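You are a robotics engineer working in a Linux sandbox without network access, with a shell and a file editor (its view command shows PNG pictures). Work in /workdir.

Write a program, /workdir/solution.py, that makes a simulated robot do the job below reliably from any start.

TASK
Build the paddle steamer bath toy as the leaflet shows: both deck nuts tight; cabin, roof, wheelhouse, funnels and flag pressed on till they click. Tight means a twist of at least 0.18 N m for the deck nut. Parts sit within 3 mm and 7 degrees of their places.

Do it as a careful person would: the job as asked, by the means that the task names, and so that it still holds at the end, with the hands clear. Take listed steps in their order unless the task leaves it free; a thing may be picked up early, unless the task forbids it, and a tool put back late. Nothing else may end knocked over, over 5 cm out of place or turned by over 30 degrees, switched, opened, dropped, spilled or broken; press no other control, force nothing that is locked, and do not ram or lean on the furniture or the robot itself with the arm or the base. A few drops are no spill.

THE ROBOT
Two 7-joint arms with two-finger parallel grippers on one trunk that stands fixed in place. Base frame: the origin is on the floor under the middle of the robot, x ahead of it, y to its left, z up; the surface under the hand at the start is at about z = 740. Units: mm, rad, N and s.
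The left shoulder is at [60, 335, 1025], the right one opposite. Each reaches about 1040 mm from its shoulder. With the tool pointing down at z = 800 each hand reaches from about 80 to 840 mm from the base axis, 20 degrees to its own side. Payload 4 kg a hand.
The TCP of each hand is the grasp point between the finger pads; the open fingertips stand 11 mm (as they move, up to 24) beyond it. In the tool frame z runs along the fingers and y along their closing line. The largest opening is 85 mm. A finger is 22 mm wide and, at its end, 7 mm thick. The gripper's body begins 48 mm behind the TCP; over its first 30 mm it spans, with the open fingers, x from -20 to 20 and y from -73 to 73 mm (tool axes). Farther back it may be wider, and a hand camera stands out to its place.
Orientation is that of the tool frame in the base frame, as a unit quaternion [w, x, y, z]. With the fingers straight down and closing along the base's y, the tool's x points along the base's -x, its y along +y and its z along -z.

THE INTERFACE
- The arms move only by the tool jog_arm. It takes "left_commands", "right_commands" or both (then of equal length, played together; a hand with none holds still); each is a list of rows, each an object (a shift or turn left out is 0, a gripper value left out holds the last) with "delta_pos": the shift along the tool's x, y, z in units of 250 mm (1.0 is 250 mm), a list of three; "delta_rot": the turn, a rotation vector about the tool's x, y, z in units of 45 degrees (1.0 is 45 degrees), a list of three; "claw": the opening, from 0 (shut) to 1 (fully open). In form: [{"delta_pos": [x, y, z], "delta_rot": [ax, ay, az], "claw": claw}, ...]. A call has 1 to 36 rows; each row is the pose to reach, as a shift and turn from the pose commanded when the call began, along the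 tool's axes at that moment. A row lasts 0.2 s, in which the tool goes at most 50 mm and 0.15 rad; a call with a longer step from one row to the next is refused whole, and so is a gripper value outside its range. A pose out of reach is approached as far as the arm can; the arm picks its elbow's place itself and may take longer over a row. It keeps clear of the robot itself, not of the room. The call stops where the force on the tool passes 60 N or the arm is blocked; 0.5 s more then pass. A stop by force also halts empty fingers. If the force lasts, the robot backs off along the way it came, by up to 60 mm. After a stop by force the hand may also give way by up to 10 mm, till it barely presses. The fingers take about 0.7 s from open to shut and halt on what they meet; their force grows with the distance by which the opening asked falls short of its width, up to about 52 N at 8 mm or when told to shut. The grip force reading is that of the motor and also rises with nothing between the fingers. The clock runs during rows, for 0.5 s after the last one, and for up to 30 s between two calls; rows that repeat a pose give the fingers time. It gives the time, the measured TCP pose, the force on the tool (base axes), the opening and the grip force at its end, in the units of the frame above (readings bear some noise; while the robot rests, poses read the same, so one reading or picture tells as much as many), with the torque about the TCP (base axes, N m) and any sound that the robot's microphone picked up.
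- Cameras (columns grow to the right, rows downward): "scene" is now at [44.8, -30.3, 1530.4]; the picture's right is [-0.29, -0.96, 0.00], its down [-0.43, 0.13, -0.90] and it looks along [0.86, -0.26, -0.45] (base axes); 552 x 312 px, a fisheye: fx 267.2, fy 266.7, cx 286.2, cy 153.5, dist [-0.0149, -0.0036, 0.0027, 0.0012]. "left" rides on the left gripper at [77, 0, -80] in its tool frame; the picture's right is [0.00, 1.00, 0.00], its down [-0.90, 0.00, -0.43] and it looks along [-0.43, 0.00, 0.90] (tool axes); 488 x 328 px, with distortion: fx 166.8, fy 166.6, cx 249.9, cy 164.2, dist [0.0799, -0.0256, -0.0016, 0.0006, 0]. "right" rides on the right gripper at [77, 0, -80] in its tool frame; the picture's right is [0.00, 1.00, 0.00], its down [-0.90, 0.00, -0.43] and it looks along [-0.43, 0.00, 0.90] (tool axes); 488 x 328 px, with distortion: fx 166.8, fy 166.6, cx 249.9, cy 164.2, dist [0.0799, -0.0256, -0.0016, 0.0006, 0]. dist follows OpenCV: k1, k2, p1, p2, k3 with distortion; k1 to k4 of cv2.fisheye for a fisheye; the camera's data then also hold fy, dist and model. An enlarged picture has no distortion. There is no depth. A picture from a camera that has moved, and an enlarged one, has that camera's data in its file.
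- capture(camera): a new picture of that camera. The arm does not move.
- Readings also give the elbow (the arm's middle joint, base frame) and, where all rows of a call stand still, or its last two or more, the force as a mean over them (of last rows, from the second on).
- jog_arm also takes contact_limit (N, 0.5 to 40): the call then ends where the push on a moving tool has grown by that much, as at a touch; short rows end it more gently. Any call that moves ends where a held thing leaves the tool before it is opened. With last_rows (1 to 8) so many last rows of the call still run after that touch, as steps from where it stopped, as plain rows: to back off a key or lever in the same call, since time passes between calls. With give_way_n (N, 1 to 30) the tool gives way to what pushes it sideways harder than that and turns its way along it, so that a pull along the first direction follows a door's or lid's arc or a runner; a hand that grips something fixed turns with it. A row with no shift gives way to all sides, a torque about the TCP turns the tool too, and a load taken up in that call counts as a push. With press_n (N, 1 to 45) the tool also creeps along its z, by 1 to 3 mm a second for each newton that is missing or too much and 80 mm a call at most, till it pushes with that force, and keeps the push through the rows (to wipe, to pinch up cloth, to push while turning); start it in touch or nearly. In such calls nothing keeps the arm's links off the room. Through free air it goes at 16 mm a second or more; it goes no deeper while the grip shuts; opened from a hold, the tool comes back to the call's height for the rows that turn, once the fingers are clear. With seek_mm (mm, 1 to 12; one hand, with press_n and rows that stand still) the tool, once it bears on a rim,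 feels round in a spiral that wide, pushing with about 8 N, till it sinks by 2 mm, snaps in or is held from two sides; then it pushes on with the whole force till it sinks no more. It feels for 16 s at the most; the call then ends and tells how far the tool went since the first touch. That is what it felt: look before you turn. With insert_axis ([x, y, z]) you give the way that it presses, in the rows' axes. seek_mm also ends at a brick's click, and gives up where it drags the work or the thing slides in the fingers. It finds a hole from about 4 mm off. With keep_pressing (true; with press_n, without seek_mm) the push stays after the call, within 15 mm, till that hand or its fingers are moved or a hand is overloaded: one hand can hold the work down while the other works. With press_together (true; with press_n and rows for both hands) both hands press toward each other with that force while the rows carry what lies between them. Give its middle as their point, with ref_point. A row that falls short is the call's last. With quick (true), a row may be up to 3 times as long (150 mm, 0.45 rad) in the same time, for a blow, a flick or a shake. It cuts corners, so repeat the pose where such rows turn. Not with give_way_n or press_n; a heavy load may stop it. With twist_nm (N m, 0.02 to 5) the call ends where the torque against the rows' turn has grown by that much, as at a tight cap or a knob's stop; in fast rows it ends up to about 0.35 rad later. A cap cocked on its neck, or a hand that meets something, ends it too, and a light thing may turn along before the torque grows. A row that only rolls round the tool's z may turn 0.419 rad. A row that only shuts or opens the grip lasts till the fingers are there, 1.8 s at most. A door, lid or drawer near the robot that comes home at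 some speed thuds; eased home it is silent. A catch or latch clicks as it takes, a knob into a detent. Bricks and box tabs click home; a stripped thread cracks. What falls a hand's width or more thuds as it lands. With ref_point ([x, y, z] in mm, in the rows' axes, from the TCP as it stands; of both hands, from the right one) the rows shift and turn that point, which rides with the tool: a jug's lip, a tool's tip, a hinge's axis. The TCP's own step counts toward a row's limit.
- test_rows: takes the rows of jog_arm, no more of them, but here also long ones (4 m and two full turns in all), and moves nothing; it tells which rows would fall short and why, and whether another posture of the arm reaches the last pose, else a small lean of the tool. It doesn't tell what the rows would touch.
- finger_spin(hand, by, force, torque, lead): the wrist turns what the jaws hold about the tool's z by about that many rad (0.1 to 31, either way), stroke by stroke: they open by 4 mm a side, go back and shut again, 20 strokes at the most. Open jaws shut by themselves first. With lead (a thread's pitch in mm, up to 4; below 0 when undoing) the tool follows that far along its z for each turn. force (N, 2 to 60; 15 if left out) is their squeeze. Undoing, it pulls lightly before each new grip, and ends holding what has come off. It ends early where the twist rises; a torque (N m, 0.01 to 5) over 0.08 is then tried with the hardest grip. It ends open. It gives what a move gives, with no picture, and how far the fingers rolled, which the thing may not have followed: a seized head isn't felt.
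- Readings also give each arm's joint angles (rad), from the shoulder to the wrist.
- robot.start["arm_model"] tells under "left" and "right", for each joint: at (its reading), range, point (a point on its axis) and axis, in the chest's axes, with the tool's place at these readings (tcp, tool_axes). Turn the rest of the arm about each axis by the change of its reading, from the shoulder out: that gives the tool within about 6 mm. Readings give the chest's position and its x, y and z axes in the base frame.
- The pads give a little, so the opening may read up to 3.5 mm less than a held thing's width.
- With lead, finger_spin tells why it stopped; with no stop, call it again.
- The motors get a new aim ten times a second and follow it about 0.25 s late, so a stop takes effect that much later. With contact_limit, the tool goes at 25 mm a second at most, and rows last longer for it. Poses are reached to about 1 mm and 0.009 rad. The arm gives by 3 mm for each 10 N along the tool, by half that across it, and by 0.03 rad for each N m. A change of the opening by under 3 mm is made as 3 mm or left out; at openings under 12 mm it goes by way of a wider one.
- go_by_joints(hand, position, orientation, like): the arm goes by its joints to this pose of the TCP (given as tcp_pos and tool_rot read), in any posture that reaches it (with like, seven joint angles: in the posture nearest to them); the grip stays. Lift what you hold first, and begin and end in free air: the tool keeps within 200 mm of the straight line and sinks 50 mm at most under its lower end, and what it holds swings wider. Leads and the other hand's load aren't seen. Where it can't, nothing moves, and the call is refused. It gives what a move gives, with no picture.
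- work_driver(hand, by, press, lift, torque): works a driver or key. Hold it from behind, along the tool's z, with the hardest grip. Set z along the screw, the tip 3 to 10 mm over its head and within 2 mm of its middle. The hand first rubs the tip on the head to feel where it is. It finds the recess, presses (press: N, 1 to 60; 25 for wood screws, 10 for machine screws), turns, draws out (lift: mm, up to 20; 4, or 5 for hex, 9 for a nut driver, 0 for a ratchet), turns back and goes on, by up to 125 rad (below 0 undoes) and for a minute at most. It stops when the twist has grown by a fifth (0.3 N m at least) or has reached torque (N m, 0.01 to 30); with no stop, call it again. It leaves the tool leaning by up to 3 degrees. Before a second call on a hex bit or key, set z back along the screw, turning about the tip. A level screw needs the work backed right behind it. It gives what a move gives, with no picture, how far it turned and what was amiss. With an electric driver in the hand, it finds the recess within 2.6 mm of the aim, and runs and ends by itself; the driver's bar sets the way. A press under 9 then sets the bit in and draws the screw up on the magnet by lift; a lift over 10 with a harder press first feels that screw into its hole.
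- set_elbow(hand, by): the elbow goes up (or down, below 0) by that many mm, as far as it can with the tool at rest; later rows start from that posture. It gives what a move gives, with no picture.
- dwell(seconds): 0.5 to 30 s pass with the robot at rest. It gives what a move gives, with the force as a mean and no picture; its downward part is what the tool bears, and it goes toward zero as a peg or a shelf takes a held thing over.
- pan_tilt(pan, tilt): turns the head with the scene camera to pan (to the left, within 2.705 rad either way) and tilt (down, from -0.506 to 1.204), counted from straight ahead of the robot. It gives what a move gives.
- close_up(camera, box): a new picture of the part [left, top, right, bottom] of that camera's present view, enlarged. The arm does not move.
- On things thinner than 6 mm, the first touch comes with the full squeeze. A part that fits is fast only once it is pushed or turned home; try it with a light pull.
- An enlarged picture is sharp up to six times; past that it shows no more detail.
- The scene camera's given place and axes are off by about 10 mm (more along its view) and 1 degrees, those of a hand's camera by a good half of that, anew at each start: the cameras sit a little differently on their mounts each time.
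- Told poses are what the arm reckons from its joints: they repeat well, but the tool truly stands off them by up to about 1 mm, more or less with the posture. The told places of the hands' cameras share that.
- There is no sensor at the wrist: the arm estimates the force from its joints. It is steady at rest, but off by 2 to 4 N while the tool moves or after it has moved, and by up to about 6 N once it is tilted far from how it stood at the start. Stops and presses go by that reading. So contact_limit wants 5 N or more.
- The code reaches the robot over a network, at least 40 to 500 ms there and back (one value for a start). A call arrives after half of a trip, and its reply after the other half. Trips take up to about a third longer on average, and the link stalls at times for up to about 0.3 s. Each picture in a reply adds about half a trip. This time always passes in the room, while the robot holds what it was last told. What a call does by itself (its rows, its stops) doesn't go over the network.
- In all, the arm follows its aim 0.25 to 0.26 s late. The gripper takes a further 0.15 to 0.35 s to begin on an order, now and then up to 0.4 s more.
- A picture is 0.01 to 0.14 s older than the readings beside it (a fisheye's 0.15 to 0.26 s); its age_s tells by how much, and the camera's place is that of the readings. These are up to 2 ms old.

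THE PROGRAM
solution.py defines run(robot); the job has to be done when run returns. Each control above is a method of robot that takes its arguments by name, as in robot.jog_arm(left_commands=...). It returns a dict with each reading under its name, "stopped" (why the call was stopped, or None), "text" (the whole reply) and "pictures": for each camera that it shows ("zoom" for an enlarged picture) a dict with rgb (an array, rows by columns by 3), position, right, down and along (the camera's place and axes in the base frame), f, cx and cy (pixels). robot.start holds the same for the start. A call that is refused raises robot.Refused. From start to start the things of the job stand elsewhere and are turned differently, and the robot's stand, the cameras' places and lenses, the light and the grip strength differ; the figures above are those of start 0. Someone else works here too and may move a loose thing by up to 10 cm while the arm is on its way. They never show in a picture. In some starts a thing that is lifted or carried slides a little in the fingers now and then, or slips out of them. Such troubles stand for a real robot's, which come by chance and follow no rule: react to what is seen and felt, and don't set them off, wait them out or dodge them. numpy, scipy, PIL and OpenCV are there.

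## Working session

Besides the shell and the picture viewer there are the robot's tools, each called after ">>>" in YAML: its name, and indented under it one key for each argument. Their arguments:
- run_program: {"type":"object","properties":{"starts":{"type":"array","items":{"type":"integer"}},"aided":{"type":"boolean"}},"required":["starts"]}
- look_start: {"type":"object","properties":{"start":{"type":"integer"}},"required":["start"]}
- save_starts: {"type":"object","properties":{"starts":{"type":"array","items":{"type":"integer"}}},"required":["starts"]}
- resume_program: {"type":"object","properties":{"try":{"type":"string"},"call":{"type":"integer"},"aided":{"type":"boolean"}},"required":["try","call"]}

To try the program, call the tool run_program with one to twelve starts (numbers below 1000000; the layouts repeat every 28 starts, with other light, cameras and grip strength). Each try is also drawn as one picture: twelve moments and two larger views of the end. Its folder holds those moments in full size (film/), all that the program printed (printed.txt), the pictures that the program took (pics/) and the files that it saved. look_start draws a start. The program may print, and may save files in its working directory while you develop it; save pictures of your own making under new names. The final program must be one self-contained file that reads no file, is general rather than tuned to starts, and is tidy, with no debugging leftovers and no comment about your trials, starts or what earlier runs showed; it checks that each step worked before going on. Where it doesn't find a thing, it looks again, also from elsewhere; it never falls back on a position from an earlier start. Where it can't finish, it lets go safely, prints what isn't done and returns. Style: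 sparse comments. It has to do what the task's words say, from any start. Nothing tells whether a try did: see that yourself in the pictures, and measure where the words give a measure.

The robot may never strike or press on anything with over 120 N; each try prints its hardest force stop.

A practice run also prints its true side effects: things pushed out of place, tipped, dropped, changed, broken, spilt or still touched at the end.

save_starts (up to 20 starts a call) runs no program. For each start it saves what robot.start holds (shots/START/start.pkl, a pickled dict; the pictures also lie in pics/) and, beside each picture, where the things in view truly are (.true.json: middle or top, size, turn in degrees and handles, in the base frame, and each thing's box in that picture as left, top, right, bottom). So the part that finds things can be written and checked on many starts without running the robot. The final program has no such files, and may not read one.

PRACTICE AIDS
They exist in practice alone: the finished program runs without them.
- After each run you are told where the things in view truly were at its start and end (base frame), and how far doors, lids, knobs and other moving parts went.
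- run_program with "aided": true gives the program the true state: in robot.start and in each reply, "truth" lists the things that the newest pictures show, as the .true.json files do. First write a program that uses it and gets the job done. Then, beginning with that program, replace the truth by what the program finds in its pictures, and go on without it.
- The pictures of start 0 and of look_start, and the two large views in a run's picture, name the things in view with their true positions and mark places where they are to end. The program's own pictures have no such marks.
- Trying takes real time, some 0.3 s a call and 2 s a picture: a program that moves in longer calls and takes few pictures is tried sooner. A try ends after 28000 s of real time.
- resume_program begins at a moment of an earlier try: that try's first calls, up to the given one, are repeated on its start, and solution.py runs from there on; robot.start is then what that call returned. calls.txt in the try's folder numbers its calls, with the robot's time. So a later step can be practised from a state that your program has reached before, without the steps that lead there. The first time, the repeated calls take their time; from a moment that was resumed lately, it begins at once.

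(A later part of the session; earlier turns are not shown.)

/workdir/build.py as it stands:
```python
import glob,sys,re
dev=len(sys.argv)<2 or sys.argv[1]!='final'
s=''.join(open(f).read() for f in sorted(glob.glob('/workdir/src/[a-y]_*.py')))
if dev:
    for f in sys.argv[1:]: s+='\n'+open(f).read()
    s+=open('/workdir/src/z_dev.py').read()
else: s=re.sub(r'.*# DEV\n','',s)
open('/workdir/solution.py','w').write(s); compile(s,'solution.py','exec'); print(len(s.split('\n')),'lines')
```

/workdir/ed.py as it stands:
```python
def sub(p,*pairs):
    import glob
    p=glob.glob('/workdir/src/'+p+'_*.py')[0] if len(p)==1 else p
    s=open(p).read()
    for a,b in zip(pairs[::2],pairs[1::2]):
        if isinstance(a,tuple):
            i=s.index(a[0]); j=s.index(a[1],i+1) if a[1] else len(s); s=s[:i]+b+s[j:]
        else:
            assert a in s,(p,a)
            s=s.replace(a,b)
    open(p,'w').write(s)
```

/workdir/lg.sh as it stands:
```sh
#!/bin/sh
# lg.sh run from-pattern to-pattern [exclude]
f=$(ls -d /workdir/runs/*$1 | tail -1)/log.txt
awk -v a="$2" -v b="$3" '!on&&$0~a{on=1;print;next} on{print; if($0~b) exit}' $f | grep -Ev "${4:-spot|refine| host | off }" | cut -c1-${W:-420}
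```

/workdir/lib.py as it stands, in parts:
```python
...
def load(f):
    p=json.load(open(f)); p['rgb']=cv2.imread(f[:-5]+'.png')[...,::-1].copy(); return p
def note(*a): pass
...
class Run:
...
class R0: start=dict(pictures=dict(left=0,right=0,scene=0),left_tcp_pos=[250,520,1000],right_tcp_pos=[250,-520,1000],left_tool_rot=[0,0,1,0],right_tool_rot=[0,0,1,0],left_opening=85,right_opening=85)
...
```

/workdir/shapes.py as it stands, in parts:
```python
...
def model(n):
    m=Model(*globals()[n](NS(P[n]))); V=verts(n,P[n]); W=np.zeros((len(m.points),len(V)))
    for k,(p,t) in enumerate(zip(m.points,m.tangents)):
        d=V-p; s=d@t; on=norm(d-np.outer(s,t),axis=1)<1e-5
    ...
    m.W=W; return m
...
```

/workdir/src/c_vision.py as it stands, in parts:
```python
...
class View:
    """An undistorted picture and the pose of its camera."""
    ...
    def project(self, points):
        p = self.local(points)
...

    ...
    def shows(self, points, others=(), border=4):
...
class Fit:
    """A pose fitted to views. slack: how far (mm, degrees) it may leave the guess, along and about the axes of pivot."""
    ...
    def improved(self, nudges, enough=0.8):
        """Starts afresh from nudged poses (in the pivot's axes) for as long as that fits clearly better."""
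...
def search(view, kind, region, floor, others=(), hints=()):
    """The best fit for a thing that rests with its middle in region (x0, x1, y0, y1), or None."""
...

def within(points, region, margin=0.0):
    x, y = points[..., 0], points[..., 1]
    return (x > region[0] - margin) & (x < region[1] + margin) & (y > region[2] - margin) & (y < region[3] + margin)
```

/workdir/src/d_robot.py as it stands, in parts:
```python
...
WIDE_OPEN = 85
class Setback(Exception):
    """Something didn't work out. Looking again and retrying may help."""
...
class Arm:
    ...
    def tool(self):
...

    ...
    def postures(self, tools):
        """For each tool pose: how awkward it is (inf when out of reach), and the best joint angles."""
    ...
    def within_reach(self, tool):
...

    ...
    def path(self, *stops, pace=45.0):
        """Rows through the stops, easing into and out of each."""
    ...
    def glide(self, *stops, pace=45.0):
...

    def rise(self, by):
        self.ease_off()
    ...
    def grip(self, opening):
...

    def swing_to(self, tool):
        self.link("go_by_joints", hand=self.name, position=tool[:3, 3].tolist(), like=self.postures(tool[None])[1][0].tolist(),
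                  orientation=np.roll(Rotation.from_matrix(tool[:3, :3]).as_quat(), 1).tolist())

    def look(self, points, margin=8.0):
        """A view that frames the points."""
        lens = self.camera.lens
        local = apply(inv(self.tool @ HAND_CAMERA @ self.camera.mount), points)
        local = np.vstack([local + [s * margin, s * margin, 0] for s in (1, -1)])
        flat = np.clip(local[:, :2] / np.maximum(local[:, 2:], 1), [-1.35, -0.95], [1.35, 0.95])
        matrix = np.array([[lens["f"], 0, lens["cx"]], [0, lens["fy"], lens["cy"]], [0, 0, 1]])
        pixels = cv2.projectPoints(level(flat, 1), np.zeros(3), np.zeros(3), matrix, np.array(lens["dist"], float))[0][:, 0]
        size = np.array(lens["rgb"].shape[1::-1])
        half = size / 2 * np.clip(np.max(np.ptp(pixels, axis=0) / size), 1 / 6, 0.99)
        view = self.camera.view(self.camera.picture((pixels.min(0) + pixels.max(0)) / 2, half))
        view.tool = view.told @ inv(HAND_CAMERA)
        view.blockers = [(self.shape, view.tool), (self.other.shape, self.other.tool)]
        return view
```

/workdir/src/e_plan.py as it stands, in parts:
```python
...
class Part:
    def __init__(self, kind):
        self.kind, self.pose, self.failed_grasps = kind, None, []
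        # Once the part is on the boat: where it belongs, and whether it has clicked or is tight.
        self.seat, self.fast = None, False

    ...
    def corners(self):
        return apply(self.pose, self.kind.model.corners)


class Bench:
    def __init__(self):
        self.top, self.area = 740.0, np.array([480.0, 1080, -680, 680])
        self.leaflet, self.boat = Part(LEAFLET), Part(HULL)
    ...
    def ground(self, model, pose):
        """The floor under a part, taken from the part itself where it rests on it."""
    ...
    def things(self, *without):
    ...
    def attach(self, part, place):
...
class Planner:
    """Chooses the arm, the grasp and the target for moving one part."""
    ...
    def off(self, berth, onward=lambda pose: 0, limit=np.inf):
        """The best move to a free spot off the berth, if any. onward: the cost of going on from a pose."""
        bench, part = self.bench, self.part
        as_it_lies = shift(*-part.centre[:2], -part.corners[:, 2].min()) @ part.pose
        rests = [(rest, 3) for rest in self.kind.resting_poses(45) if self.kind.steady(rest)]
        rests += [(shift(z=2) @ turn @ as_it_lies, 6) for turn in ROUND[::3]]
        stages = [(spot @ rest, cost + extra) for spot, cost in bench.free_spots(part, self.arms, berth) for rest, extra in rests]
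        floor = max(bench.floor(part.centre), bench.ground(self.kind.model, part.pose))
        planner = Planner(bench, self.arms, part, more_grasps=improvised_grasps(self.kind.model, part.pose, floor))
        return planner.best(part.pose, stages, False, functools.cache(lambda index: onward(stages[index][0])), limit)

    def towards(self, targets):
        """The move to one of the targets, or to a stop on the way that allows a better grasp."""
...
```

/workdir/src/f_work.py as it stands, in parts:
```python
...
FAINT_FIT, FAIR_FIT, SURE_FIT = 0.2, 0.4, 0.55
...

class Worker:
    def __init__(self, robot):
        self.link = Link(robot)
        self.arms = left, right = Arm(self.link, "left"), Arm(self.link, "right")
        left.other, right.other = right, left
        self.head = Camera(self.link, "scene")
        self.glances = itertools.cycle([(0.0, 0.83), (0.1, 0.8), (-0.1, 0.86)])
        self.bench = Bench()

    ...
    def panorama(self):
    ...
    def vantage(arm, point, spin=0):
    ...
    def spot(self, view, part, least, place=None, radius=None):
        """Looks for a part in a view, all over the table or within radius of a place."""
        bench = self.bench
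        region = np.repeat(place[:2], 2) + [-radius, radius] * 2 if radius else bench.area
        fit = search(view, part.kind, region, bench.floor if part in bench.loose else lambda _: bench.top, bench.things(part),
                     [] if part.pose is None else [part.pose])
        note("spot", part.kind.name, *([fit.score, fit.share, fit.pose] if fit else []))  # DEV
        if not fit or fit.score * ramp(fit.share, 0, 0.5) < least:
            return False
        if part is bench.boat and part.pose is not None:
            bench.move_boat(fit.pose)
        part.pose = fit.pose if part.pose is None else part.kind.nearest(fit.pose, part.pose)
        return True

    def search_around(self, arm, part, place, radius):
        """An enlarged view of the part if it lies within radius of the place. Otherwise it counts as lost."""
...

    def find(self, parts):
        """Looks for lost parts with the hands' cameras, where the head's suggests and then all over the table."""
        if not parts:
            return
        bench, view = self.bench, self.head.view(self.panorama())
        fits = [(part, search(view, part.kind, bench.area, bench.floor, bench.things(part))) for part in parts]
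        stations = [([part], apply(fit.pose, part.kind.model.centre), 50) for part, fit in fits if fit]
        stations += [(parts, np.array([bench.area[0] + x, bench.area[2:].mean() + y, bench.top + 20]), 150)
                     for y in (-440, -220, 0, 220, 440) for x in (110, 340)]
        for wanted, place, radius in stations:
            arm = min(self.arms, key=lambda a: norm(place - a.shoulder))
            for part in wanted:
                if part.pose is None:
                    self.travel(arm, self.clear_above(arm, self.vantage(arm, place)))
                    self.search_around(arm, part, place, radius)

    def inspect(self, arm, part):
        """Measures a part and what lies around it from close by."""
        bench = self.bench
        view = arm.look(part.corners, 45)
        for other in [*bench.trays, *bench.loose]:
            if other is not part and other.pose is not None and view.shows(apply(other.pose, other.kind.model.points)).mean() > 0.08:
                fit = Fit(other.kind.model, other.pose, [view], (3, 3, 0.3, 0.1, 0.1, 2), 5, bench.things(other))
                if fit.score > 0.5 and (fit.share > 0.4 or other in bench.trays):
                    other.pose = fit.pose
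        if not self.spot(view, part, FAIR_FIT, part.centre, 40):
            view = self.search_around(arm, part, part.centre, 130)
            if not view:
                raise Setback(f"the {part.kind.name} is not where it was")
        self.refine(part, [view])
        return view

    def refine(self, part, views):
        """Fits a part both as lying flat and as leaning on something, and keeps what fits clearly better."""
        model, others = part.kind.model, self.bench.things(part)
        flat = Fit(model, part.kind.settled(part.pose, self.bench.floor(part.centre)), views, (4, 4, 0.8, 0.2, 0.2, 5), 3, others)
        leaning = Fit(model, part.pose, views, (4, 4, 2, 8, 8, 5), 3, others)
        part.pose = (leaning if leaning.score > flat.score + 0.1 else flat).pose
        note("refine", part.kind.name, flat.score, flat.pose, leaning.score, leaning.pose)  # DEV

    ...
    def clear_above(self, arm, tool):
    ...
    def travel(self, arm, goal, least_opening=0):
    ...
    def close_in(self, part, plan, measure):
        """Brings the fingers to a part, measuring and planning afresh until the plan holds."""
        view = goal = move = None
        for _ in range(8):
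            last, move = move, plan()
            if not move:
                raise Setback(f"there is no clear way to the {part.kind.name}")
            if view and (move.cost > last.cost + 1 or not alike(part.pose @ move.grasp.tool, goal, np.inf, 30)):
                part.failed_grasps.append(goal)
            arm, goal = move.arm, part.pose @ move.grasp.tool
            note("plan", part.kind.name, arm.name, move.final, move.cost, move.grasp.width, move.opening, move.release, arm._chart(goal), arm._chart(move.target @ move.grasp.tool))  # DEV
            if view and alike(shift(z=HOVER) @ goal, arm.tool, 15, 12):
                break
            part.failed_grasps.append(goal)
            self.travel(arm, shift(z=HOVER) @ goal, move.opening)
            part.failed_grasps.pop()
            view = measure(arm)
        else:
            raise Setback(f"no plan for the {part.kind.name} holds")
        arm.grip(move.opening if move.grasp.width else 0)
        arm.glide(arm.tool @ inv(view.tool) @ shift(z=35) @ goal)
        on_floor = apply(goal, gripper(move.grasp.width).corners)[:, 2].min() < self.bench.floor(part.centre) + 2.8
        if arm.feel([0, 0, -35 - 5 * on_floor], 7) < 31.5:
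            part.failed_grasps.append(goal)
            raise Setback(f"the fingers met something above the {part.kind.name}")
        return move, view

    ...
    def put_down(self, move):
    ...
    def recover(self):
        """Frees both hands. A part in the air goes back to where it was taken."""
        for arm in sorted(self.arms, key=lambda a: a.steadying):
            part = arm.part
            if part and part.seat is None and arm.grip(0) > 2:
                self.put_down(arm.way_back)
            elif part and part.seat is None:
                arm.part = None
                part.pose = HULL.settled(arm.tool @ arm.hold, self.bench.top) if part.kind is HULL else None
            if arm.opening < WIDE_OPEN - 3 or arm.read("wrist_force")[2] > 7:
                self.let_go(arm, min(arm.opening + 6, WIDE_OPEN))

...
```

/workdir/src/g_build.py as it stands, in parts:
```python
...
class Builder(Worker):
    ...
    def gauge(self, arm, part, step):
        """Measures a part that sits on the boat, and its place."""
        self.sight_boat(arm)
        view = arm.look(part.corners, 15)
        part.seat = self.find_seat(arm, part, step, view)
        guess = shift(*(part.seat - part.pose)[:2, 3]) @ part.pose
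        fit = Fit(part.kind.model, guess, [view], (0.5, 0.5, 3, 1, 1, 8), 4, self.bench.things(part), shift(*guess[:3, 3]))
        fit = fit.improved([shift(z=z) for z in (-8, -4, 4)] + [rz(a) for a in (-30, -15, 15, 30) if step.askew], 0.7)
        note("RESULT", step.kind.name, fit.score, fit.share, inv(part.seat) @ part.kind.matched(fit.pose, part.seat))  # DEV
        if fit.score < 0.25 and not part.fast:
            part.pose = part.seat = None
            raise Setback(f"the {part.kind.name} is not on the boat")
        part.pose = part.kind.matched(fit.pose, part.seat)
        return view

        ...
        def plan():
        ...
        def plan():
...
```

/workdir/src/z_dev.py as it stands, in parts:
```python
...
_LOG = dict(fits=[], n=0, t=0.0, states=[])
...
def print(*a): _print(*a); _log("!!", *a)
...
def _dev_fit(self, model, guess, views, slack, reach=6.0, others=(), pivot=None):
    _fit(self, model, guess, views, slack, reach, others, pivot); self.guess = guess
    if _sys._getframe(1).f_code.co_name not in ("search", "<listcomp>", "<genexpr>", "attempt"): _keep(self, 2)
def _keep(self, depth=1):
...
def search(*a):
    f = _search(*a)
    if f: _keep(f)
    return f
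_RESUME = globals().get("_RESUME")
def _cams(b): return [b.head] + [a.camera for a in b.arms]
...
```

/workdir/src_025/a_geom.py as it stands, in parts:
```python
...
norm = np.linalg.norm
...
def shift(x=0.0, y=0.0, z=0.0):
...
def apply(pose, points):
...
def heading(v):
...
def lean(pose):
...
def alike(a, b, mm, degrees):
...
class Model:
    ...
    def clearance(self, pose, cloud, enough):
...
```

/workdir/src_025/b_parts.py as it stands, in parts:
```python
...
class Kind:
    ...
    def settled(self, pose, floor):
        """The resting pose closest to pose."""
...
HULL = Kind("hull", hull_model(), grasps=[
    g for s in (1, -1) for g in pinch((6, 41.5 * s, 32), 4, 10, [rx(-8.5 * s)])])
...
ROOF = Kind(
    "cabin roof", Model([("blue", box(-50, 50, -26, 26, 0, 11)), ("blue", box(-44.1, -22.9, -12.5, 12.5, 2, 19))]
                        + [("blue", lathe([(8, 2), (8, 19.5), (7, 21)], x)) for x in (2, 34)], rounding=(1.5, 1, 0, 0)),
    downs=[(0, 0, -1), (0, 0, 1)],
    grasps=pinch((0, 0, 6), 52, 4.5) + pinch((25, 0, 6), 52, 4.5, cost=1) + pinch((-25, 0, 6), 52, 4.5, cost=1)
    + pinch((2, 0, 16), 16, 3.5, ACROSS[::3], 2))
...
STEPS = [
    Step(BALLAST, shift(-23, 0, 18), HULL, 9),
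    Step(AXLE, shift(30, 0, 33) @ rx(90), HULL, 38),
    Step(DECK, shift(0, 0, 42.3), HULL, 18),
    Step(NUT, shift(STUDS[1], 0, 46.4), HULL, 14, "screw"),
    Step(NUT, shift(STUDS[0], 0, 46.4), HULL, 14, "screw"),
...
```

```bash
cd /workdir; grep -B6 -A22 "!! Trying again: the .* arm stopped" runs/029_start199/log.txt | cut -c1-190; grep -B6 -A3 "go_by_joints was" runs/029_start172/log.txt | cut -c1-420
```

```text
  c106 jog l 680.3 506.8 806.8 F 2 -1 2 o 58.5 0 
  c107 jog l contact=7 680.5 506.8 771.8 F 1 0 2 o 58.5 0 
#85 refine deck 0.78 <665.2 505.3 744.6 r -0.1 0.2 1.2> 0.78 <665.2 505.4 744.7 r -0.3 0.2 1.2>
  c109 jog l 680.7 506.8 772.2 F 0 0 2 o 45.1 53 
#85 off <-0.4 0.6 0.1 r 0.1 -0.0 0.0>
  c110 jog l 680.6 506.0 822.0 F 0 -1 0 o 27.7 2 stopped in row 7 (left hand): the held thing left the tool; the commanded pose is now the measured one
!! Trying again: the left arm stopped in row 7 (left hand): the held thing left the tool; the commanded pose is now the measured one
  c111 jog l 680.6 506.0 821.9 F 0 -0 -0 o 0.0 41 
  c112 jog l 680.6 506.0 821.9 F 0 -0 -0 o 5.9 0 
  c113 jog l 680.6 505.8 872.1 F 2 -0 -1 o 5.9 0 
  c114 jog l 680.6 505.7 871.9 F 1 0 -1 o 85.1 0 
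#85 ACTION bring deck 229.5
  c116 jog l 250.2 519.4 1000.1 F 2 0 0 o 85.1 0 
  c121 jog l 574.9 481.0 882.1 F 1 -1 1 o 85.1 0 
#88 spot deck 0.86 0.90 <666.4 507.7 744.1 r -0.7 -0.6 4.4>
#89 spot deck 0.74 0.90 <666.6 507.5 744.2 r -0.6 -0.5 4.4>
#89 plan deck left True 0.17 44 58 58 [681.3 509.0 771.5 -0.01 -0.01 -0.00 4.37] [578.5 111.9 809.8 -0.00 -0.00 -0.00 -105.1]
  c125 jog l 681.6 508.8 821.9 F -1 -0 2 o 85.1 0 
#93 spot deck 0.85 1.00 <666.7 507.3 744.2 r -0.6 0.2 4.4>
#95 refine deck 0.85 <666.6 507.2 744.3 r -0.1 0.1 4.4> 0.85 <666.7 507.3 744.3 r -0.6 0.2 4.4>
#95 plan deck left True -0.28 44 58 58 [681.6 508.4 771.5 -0.00 0.00 0.00 4.37] [578.5 111.9 809.8 -0.00 -0.00 -0.00 -105.1]
  c127 jog l 681.6 508.7 821.9 F -1 -0 2 o 58.5 0 
  c128 jog l 681.3 508.3 805.4 F -0 -0 2 o 58.5 0 
  c129 jog l contact=7 681.4 508.7 770.9 F 1 -0 0 o 58.5 0 
#97 refine deck 0.77 <666.6 507.3 744.8 r -0.1 0.1 4.4> 0.77 <666.7 507.3 744.8 r -0.2 0.1 4.4>
  c131 jog l 681.6 508.7 771.4 F 1 0 0 o 45.1 53 
#97 off <-0.3 0.3 -0.6 r -0.1 0.1 -0.3>
  c132 jog l 681.0 509.3 821.6 F 1 -0 -0 o 45.1 53 
  c134 jog l 501.9 225.0 856.5 F 0 0 1 o 45.1 53 
--
  c392 jog r contact=7 701.0 -160.5 761.3 F -0 0 2 o 66.4 0 
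#220 refine cabin roof 0.92 <701.6 -160.5 744.7 h -88.9 0.2 126.1> 0.93 <701.6 -160.5 744.7 h -88.9 0.4 151.7>
  c394 jog r 701.3 -160.0 765.0 F -2 1 6 o 52.1 51 
#220 off <0.2 0.1 -4.7 r -0.1 -0.3 0.1>
  c395 jog r 701.4 -160.1 811.3 F 0 1 -1 o 52.1 52 
  c397 jog r 576.6 113.0 869.8 F 1 0 0 o 41.2 0 stopped in row 28 (right hand): the held thing left the tool; the commanded pose is now the measured one
!! Trying again: the right arm stopped in row 28 (right hand): the held thing left the tool; the commanded pose is now the measured one
  c398 jog r 576.6 112.9 869.6 F 1 0 0 o 0.0 35 
  c399 jog r 576.6 112.9 869.6 F 1 0 0 o 5.9 0 
  c400 jog r 576.7 113.0 919.7 F 1 0 -1 o 5.9 0 
  c401 jog r 576.6 113.0 919.4 F 1 0 -1 o 85.1 0 
#220 ACTION bring cabin roof 987.2
  c403 jog r 250.8 -520.0 1001.4 F 0 1 0 o 85.1 0 
  c408 jog l 552.4 192.8 880.9 F 1 0 1 o 85.1 0 
#221 spot cabin roof
  c411 jog l 252.2 521.9 1000.3 F 2 -2 1 o 85.1 0 
  c413 jog r 516.2 -331.2 889.8 F 0 -0 -0 o 85.1 0 
#221 spot cabin roof
  c416 jog r 747.3 -331.6 889.7 F -1 -1 -1 o 85.1 0 
#221 spot cabin roof
  c419 jog r 524.0 -146.4 889.6 F 0 -0 -1 o 85.1 0 
#221 spot cabin roof
  c422 jog r 750.2 -136.0 889.6 F -0 2 -1 o 85.1 0 
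#221 spot cabin roof
  c425 jog r 250.3 -519.9 1001.5 F 0 1 0 o 85.1 0 
  c427 jog l 525.4 144.9 887.5 F 2 -1 1 o 85.1 0 
#221 spot cabin roof
  c430 jog l 750.5 135.2 890.5 F 2 -0 1 o 85.1 0 
#221 spot cabin roof
#465 refine rudder 0.91 <711.7 -339.9 749.3 h 170.4 90.1 -99.6> 0.91 <711.7 -339.8 749.2 h 170.4 90.0 -99.6>
  c752 jog r 707.4 -363.6 767.8 F -1 -1 7 o 14.3 44 
#465 off <-1.3 -0.0 0.6 r 0.0 -0.1 -0.1>
  c753 jog r 706.9 -364.1 813.5 F -0 -1 -2 o 14.3 44 
   test right hand would fall short: row 17, 18, 19, 20, 21, 22, 23, 24, 25, 26, 27, 28, 29, 30 (row 17: joint 1, 6 at its end (1 is at the shoulder); short by 4.0 mm and 0.017 rad; another posture of the arm reaches the last pose)
  c755 jog r 506.1 -391.5 1024.9 F 0 -1 -0 o 14.3 45 
!! Trying again: go_by_joints was refused: it found no way there; nothing moved
  c756 jog r 506.1 -391.5 1024.8 F 0 -1 -0 o 14.3 45 
  c758 jog r 707.0 -359.9 817.4 F -1 -1 1 o 14.3 45 
#466 hold 0.79 0.47 <-0.8 1.0 0.3 r 1.0 0.7 5.1>
--
#472 refine rudder 0.89 <711.7 -339.8 749.6 h 170.9 90.0 -99.1> 0.89 <711.7 -339.8 749.6 h 170.9 90.0 -99.1>
  c771 jog r 707.6 -363.5 768.4 F 1 -3 1 o 14.1 44 
#472 off <-1.1 0.1 0.2 r -0.1 -0.2 0.2>
  c772 jog r 708.0 -363.6 817.5 F 1 -1 -0 o 14.1 44 
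   test right hand would fall short: row 17, 18, 19, 20, 21, 22, 23, 24, 25, 26, 27, 28, 29 (row 17: joint 1, 6 at its end (1 is at the shoulder); short by 5.0 mm and 0.017 rad; another posture of the arm reaches the last pose)
  c774 jog r 505.7 -388.8 1025.3 F 1 -1 -1 o 14.1 45 
!! Trying again: go_by_joints was refused: it found no way there; nothing moved
  c775 jog r 505.8 -388.9 1025.3 F 1 -1 -1 o 14.1 45 
  c777 jog r 707.9 -362.9 817.9 F -0 -0 -0 o 14.1 45 
#473 hold 0.74 0.30 <-0.1 0.0 0.4 r -0.6 0.8 0.4>
```

View /workdir/runs/029_start199/film.png

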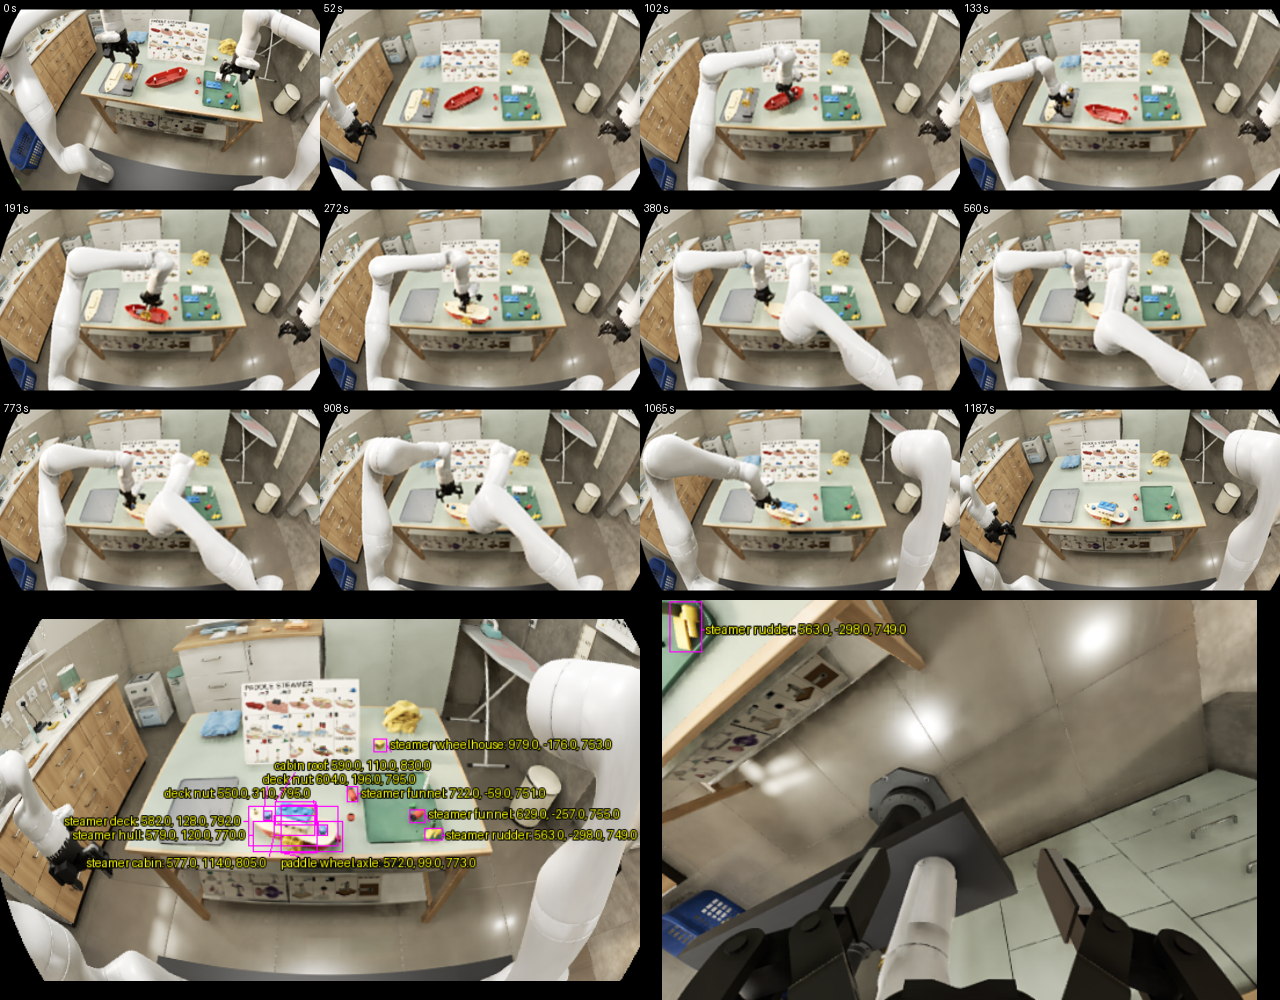

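```bash
cd /workdir && W=330 ./lg.sh 029_start172 "ACTION bring rudder" "ACTION right" "spot|refine| host | off | boat | hold | error" | grep -v "jog . [0-9]" | head -50; sed -n '753,757p;793,800p' runs/029_start172/calls.txt | cut -c1-400; grep -c "go_ " runs/02[4589]*/log.txt | grep -v ":2"; grep -h "   test" runs/02[4589]*/log.txt | sed 's/row [0-9, ]* (row/(row/' | cut -c1-220
```

```text
#422 ACTION bring rudder 1682.2
#422 plan rudder right False 13.32 60 74 74 [577.9 -412.4 768.0 0.05 0.13 0.00 -109.8] [688.9 -329.6 768.5 0.18 -0.22 0.00 64.2]
#427 plan rudder right False 12.75 39 53 53 [577.4 -405.0 769.5 0.13 -0.06 0.00 -23.5] [688.9 -335.2 769.9 0.03 -0.12 0.00 110.0]
#432 plan rudder right False 13.22 34 43.0 48 [587.3 -416.3 770.0 0.08 -0.11 0.00 -52.6] [699.9 -321.3 772.1 0.15 -0.11 0.00 81.0]
#437 plan rudder right False 12.22 39 53 53 [577.3 -404.6 769.5 0.13 -0.05 0.00 -22.5] [689.1 -335.4 769.7 0.05 -0.11 0.00 110.2]
#442 plan rudder right False 13.65 60 74 74 [584.1 -407.2 767.9 0.05 0.13 0.00 67.5] [631.3 -316.0 768.2 0.29 0.00 0.00 -70.8]
#447 plan rudder right False 13.39 34 43.0 48 [587.4 -417.1 770.0 0.08 -0.11 0.00 127.0] [699.5 -341.4 772.3 0.16 -0.12 0.00 -99.0]
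#452 plan rudder right False 12.45 34 43.0 48 [586.0 -413.2 770.0 0.08 -0.11 0.00 127.3] [698.9 -325.3 771.6 0.16 -0.12 0.00 -99.0]
  c731 jog r contact=7 585.7 -414.0 768.2 F -0 0 2 o 42.9 0 TOUCH
  c740 jog r contact=6 699.0 -324.5 769.0 F 0 -2 3 o 34.1 45 
#459 plan rudder right True 5.71 14 28 23.0 [707.6 -362.4 768.8 0.17 -0.03 0.00 -99.8] [527.4 -95.0 811.0 -1.17 -0.76 -0.00 -56.9]
#463 plan rudder right True 5.31 14 28 23.0 [707.7 -362.9 769.1 0.17 -0.03 0.00 -99.8] [527.4 -95.0 811.0 -1.17 -0.76 -0.00 -56.9]
  c750 jog r contact=7 707.0 -363.8 767.4 F -2 0 8 o 27.9 1 
   test right hand would fall short: row 17, 18, 19, 20, 21, 22, 23, 24, 25, 26, 27, 28, 29, 30 (row 17: joint 1, 6 at its end (1 is at the shoulder); short by 4.0 mm and 0.017 rad; another posture of the arm reaches the last pose)
!! Trying again: go_by_joints was refused: it found no way there; nothing moved
  c761 jog r contact=6 709.1 -364.7 768.3 F -0 -1 1 o 14.3 45 TOUCH
#466 ACTION bring rudder 1824.0
#466 plan rudder right True 5.31 14 28 23.0 [708.2 -362.2 767.9 0.17 -0.03 0.00 -99.9] [527.4 -95.0 811.0 -1.17 -0.76 -0.00 -56.9]
#470 plan rudder right True 5.31 14 28 23.0 [708.1 -362.7 768.9 0.17 -0.03 0.00 -99.1] [527.4 -95.0 811.0 -1.17 -0.76 -0.00 -56.9]
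  c769 jog r contact=7 707.6 -363.5 767.9 F 1 -2 1 o 28.4 0 TOUCH
   test right hand would fall short: row 17, 18, 19, 20, 21, 22, 23, 24, 25, 26, 27, 28, 29 (row 17: joint 1, 6 at its end (1 is at the shoulder); short by 5.0 mm and 0.017 rad; another posture of the arm reaches the last pose)
!! Trying again: go_by_joints was refused: it found no way there; nothing moved
  c780 jog r contact=6 707.7 -364.2 768.2 F 0 -1 2 o 14.1 45 
#473 ACTION bring rudder 1864.9
#473 plan rudder right True 5.30 14 28 23.0 [708.0 -362.8 767.8 0.17 -0.03 0.00 -99.2] [527.4 -95.0 811.0 -1.17 -0.76 -0.00 -56.9]
#477 plan rudder right True 5.31 14 28 23.0 [709.6 -363.2 769.0 0.17 -0.03 0.00 -98.3] [527.4 -95.0 811.0 -1.17 -0.76 -0.00 -56.9]
  c788 jog r contact=7 709.5 -363.4 767.4 F -1 -2 6 o 27.9 2 
   test right hand would fall short: row 17, 18, 19, 20, 21, 22, 23, 24, 25, 26, 27, 28, 29, 30 (row 17: joint 1, 6 at its end (1 is at the shoulder); short by 3.0 mm and 0.017 rad; another posture of the arm reaches the last pose)
  c794 go_ r 295.1 54.1 1025.0 F 1 -0 1 o 14.3 45 
#481 sight 0.59 0.19 [-0.29 0.17 0.55 0.05 -0.06 -3.94 0.06] <617.9 14.9 741.7 h -122.0 0.1 97.2>
  c815 jog r contact=8 527.5 -94.7 812.4 F 1 0 0 o 14.3 45 
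#499 LEFT rudder -1.54
#500 sight 0.44 0.15 [0.37 -0.48 0.55 -0.14 0.07 0.16 0.19] <618.5 14.3 740.5 h -122.2 0.2 65.4>
#502 sight 0.48 0.15 [0.25 -0.37 0.63 -0.14 0.05 0.24 0.26] <618.4 14.4 740.6 h -122.1 0.1 71.8>
#505 RESULT rudder 0.93 0.83 <0.6 -0.2 1.0 r -0.2 4.4 -13.0>
#505 ACTION right rudder 1932.7
753 1799.5 s jog_arm
754 1800.0 s test_rows
755 1803.9 s jog_arm
756 1805.5 s jog_arm
757 1805.9 s test_rows
793 1884.5 s jog_arm
794 1893.2 s go_by_joints
795 1899.8 s jog_arm
796 1900.2 s close_up
797 1903.2 s jog_arm
798 1903.6 s close_up
799 1904.2 s close_up
800 1907.5 s jog_arm
runs/025_start156/log.txt:4
runs/029_start172/log.txt:3
   test right hand would fall short: (row 17: joint 1, 6 at its end (1 is at the shoulder); short by 4.0 mm and 0.017 rad; another posture of the arm reaches the last pose)
   test right hand would fall short: (row 17: joint 1, 6 at its end (1 is at the shoulder); short by 5.0 mm and 0.017 rad; another posture of the arm reaches the last pose)
   test right hand would fall short: (row 17: joint 1, 6 at its end (1 is at the shoulder); short by 3.0 mm and 0.017 rad; another posture of the arm reaches the last pose)
```

```bash
cd /workdir && cp -r src src_029 && python3 - <<'EOF'
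from ed import sub
sub('e',
'''        self.kind, self.pose, self.failed_grasps = kind, None, []
''','''        self.kind, self.pose, self.lost_at, self.failed_grasps = kind, None, None, []
''',
'''        return apply(self.pose, self.kind.model.corners)

''','''        return apply(self.pose, self.kind.model.corners)

    def lose(self):
        self.lost_at, self.pose, self.seat = self.centre, None, None

''',
'''        floor = max(bench.floor(part.centre), bench.ground(self.kind.model, part.pose))
''','''        floor = max(bench.floor(part.centre), part.corners[:, 2].min())
''')
sub('d',
('''    def swing_to(self, tool):''','''    def look(self'''),
'''    def swing_to(self, tool, detours=2):
        try:
            self.link("go_by_joints", hand=self.name, position=tool[:3, 3].tolist(), like=self.postures(tool[None])[1][0].tolist(),
                      orientation=np.roll(Rotation.from_matrix(tool[:3, :3]).as_quat(), 1).tolist())
        except Setback:
            if not detours:
                raise
            way = self.path(self.tool, tool)
            for stop in (self.within_reach(shift(z=50) @ way[len(way) // 2]), tool):
                self.swing_to(stop, detours - 1)

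''')
sub('f',
'''class Worker:''','''def fit_fallen(bench, part, views, region):
    """The best fit to several views for a part at any height, lying flat or leaning, or None."""
    kind, others = part.kind, bench.things(part)
    pieces = bench.things(part, bench.boat) + [(built.model, bench.boat.pose @ place) for built, place in bench.built]
    fits = []
    for view, floor in itertools.product(views, bench.top + np.arange(2, 100, 11)):
        lookalikes = [(model, pose) for model, pose in pieces
                      if model.solids[0][0] == kind.paint and apply(pose, model.corners)[:, 2].max() > floor + 3]
        found = search(view, kind, region, lambda _: floor, lookalikes)
        if found:
            fits.append(Fit(kind.model, found.pose, views, (10, 10, 10, 15, 15, 15), 8, others))
    nudges = [turn(degrees) for turn in (rx, ry, rz) for degrees in (15, -15)]
    fits = [fit.improved(nudges) for fit in sorted(fits, key=lambda fit: fit.merit)[-5:]]
    fits = [fit for fit in fits if all(model.clearance(pose, apply(fit.pose, kind.model.cloud), 0) > -9 for model, pose in others)]
    return max(fits, key=lambda fit: fit.merit, default=None)


class Worker:''',
('''    def find(self, parts):''','''    def inspect('''),
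'''    def search_on_top(self, part, place, radius):
        """Looks from two sides for a part that may have fallen onto something."""
        arm, place = self.nearest_arm(place), np.r_[place[:2], self.bench.top + 45]
        views = []
        for spin in (50, -50):
            self.travel(arm, self.clear_above(arm, self.vantage(arm, place, spin)))
            views.append(arm.look(place[None], radius + part.kind.model.radius))
        fit = fit_fallen(self.bench, part, views, square(place, radius))
        _fallen(self.bench, part, views, square(place, radius), fit)  # DEV
        if fit and fit.merit > FAIR_FIT:
            part.pose = fit.pose

    def nearest_arm(self, place):
        return min(self.arms, key=lambda arm: norm(place - arm.shoulder))

    def find(self, parts):
        """Looks for lost parts with the hands' cameras: where they fell, where the head's suggests, and all over the table."""
        bench = self.bench
        for part in parts:
            for place, radius in ((part.lost_at, 70), (bench.boat.centre, 150)):
                if part.pose is None and part.lost_at is not None:
                    self.search_on_top(part, place, radius)
        parts = [part for part in parts if part.pose is None]
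        if not parts:
            return
        view = self.head.view(self.panorama())
        fits = [(part, search(view, part.kind, bench.area, bench.floor, bench.things(part))) for part in parts]
        stations = [([part], apply(fit.pose, part.kind.model.centre), 50) for part, fit in fits if fit]
        stations += [(parts, np.array([bench.area[0] + x, bench.area[2:].mean() + y, bench.top + 20]), 150)
                     for y in (-440, -220, 0, 220, 440) for x in (110, 340)]
        for wanted, place, radius in stations:
            arm = self.nearest_arm(place)
            for part in wanted:
                if part.pose is None:
                    self.travel(arm, self.clear_above(arm, self.vantage(arm, place)))
                    self.search_around(arm, part, place, radius)

''',
'''np.repeat(place[:2], 2) + [-radius, radius] * 2 if radius''','''square(place, radius) if radius''',
'''leaning.score > flat.score + 0.1 else''','''leaning.merit > flat.merit + 0.1 else''',
('''        view = goal = move = None''','''            arm, goal = move.arm'''),
'''        view = goal = move = planned_for = None
        for looks in range(8):
            last = move
            if looks < 2 or not alike(part.pose, planned_for, 1.5, 4):
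                move, planned_for = plan(), part.pose
            if not move:
                raise Setback(f"there is no clear way to the {part.kind.name}")
            if view and (move.cost > last.cost + 1 or not alike(part.pose @ move.grasp.tool, goal, np.inf, 30)):
                part.failed_grasps.append(goal)
''',
('''                self.put_down(arm.way_back)''','''            if arm.opening < WIDE_OPEN - 3'''),
'''                part.failed_grasps.append(arm.way_back.target @ arm.way_back.grasp.tool)
                self.put_down(arm.way_back)
            elif part is self.bench.boat:
                arm.part, part.pose = None, HULL.settled(arm.tool @ arm.hold, self.bench.top)
            elif part and part.seat is None:
                arm.part, part.pose = None, arm.tool @ arm.hold
                part.lose()
''')
sub('g','''            part.pose = part.seat = None
''','''            part.lose()
''')
sub('c','''def within(points''','''def square(middle, half):
    return np.repeat(middle[:2], 2) + [-half, half] * 2


def within(points''')
sub('z','''_RESUME = globals()''','''def _fallen(be, part, views, region, fit):
    _LOG.setdefault("fallen", []).append(dict(kind=part.kind.name, index=be.loose.index(part), built=len(be.built) - 1, region=region, area=be.area,
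        fixed=[p.pose for p in [be.leaflet, be.boat, *be.trays]], loose=[(p.kind.name, p.pose) for p in be.loose],
        views=[(*v.src, [(m.__dict__, p) for m, p in v.blockers]) for v in views]))
    if fit: _keep(fit)
    note("FALLEN", part.kind.name, *([fit.score, fit.share, fit.pose] if fit else []))
_RESUME = globals()''',
'''not in ("search", "<listcomp>", "<genexpr>", "attempt")''','''not in ("search", "<listcomp>", "<genexpr>", "attempt", "fit_fallen")''',
'''    if f: _keep(f)
''','''    if f and _sys._getframe(1).f_code.co_name != "fit_fallen": _keep(f)
''')
EOF
cat > exp/drop.py <<'EOF'

TRIES = 6
_insert = Builder.insert
def _dev_insert(self, move, step):
    s = self.link.robot.start
    seed = int(abs(s["left_tcp_pos"][0]) * 10 + abs(s["right_tcp_pos"][1]) * 10)
    i = [k for k, t in enumerate(STEPS) if t is step][0]
    done = self.__dict__.setdefault("_dropped", set())
    if (i + seed) % 3 == 0 and i not in done:
        done.add(i); rng = np.random.default_rng(seed + i); arm = move.arm
        arm.glide(shift(rng.uniform(-4, 14), rng.uniform(-10, 10), -10) @ arm.tool)
        note("ACTION DROP", step.kind.name, arm.tool @ arm.hold)
        arm.grip(arm.opening + 12); arm.link("dwell", seconds=1); arm.rise(25)
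        raise Setback("test drop of the " + step.kind.name)
    return _insert(self, move, step)
Builder.insert = _dev_insert
EOF
python3 build.py exp/drop.py && python3 - <<'EOF'
from lib import *
r=Run('029_start199'); L=pickle.load(open(r.run+'/log.pkl','rb')); st=L['states'][-1]
be=Bench(); be.area=st['area']
for step in STEPS[:14-st['left']]: be.attach(next(p for p in be.loose if p.kind is step.kind), step.place)
for p,pose in zip([be.leaflet,be.boat,*be.trays]+be.loose, st['fixed']+[q for _,q in st['loose']]): p.pose=pose
part=[p for p in be.loose if p.kind is ROOF][0]; part.pose=None
vs=[]
for f in r.z[-18:]:
    p=load(f)
    if p['position'][2]>1300: continue
    k=1 if p['position'][1]>0 else 2
    v=View(p,*st['cams'][k][:2]); px=v.project(np.array([590,110,830.]))
    print(f[-14:],np.round(p['position']),px)
    if v.shows(np.array([[590,110,830.]]),border=40)[0]: vs.append(v)
t=time.time(); fit=fit_fallen(be,part,vs[:2],square(np.array([577,113.]),70)); print(len(vs),time.time()-t,fit.score,fit.share,apply(fit.pose,ROOF.model.centre),heading(fit.pose[:3,0]),lean(fit.pose))
part.pose=fit.pose
w=Builder(R0); w.bench=be
t=time.time(); m=Planner(be,w.arms,part).towards([(be.boat.pose@STEPS[6].place,0)]); print(m.cost,m.arm.name,m.final,time.time()-t)
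EOF
```

```text
2038 lines
/528_zoom.json [566. 327. 991.] [533.13 132.97]
/531_zoom.json [795. 328. 990.] [489.41 399.92]
/534_zoom.json [569. 530. 990.] [710.02 325.26]
/537_zoom.json [798. 537. 990.] [606.36 498.44]
/546_zoom.json [602. 181. 980.] [403.27 214.34]
/551_zoom.json [ 567. -333.  992.] [-332.38  145.27]
/554_zoom.json [ 795. -332.  991.] [-243.85  399.05]
/557_zoom.json [ 570. -129.  991.] [-57.47  21.43]
/560_zoom.json [ 797. -125.  990.] [-80.59 329.87]
/565_zoom.json [571. 126. 992.] [253.38 133.74]
/568_zoom.json [798. 121. 991.] [319.24 388.99]
/571_zoom.json [565. 326. 988.] [534.25 134.4 ]
/574_zoom.json [795. 328. 990.] [488.67 397.44]
/577_zoom.json [570. 529. 991.] [711.52 328.18]
/580_zoom.json [797. 535. 990.] [610.45 496.6 ]
2 10.567178964614868 0.7804272869030863 1.0 [590.22 109.13 829.9 ] -109.51880715999842 9.027508931814864
0.8249638163130184 left True 0.789463996887207
```

```bash
cd /workdir && python3 build.py exp/drop.py
```

```text
2038 lines
```

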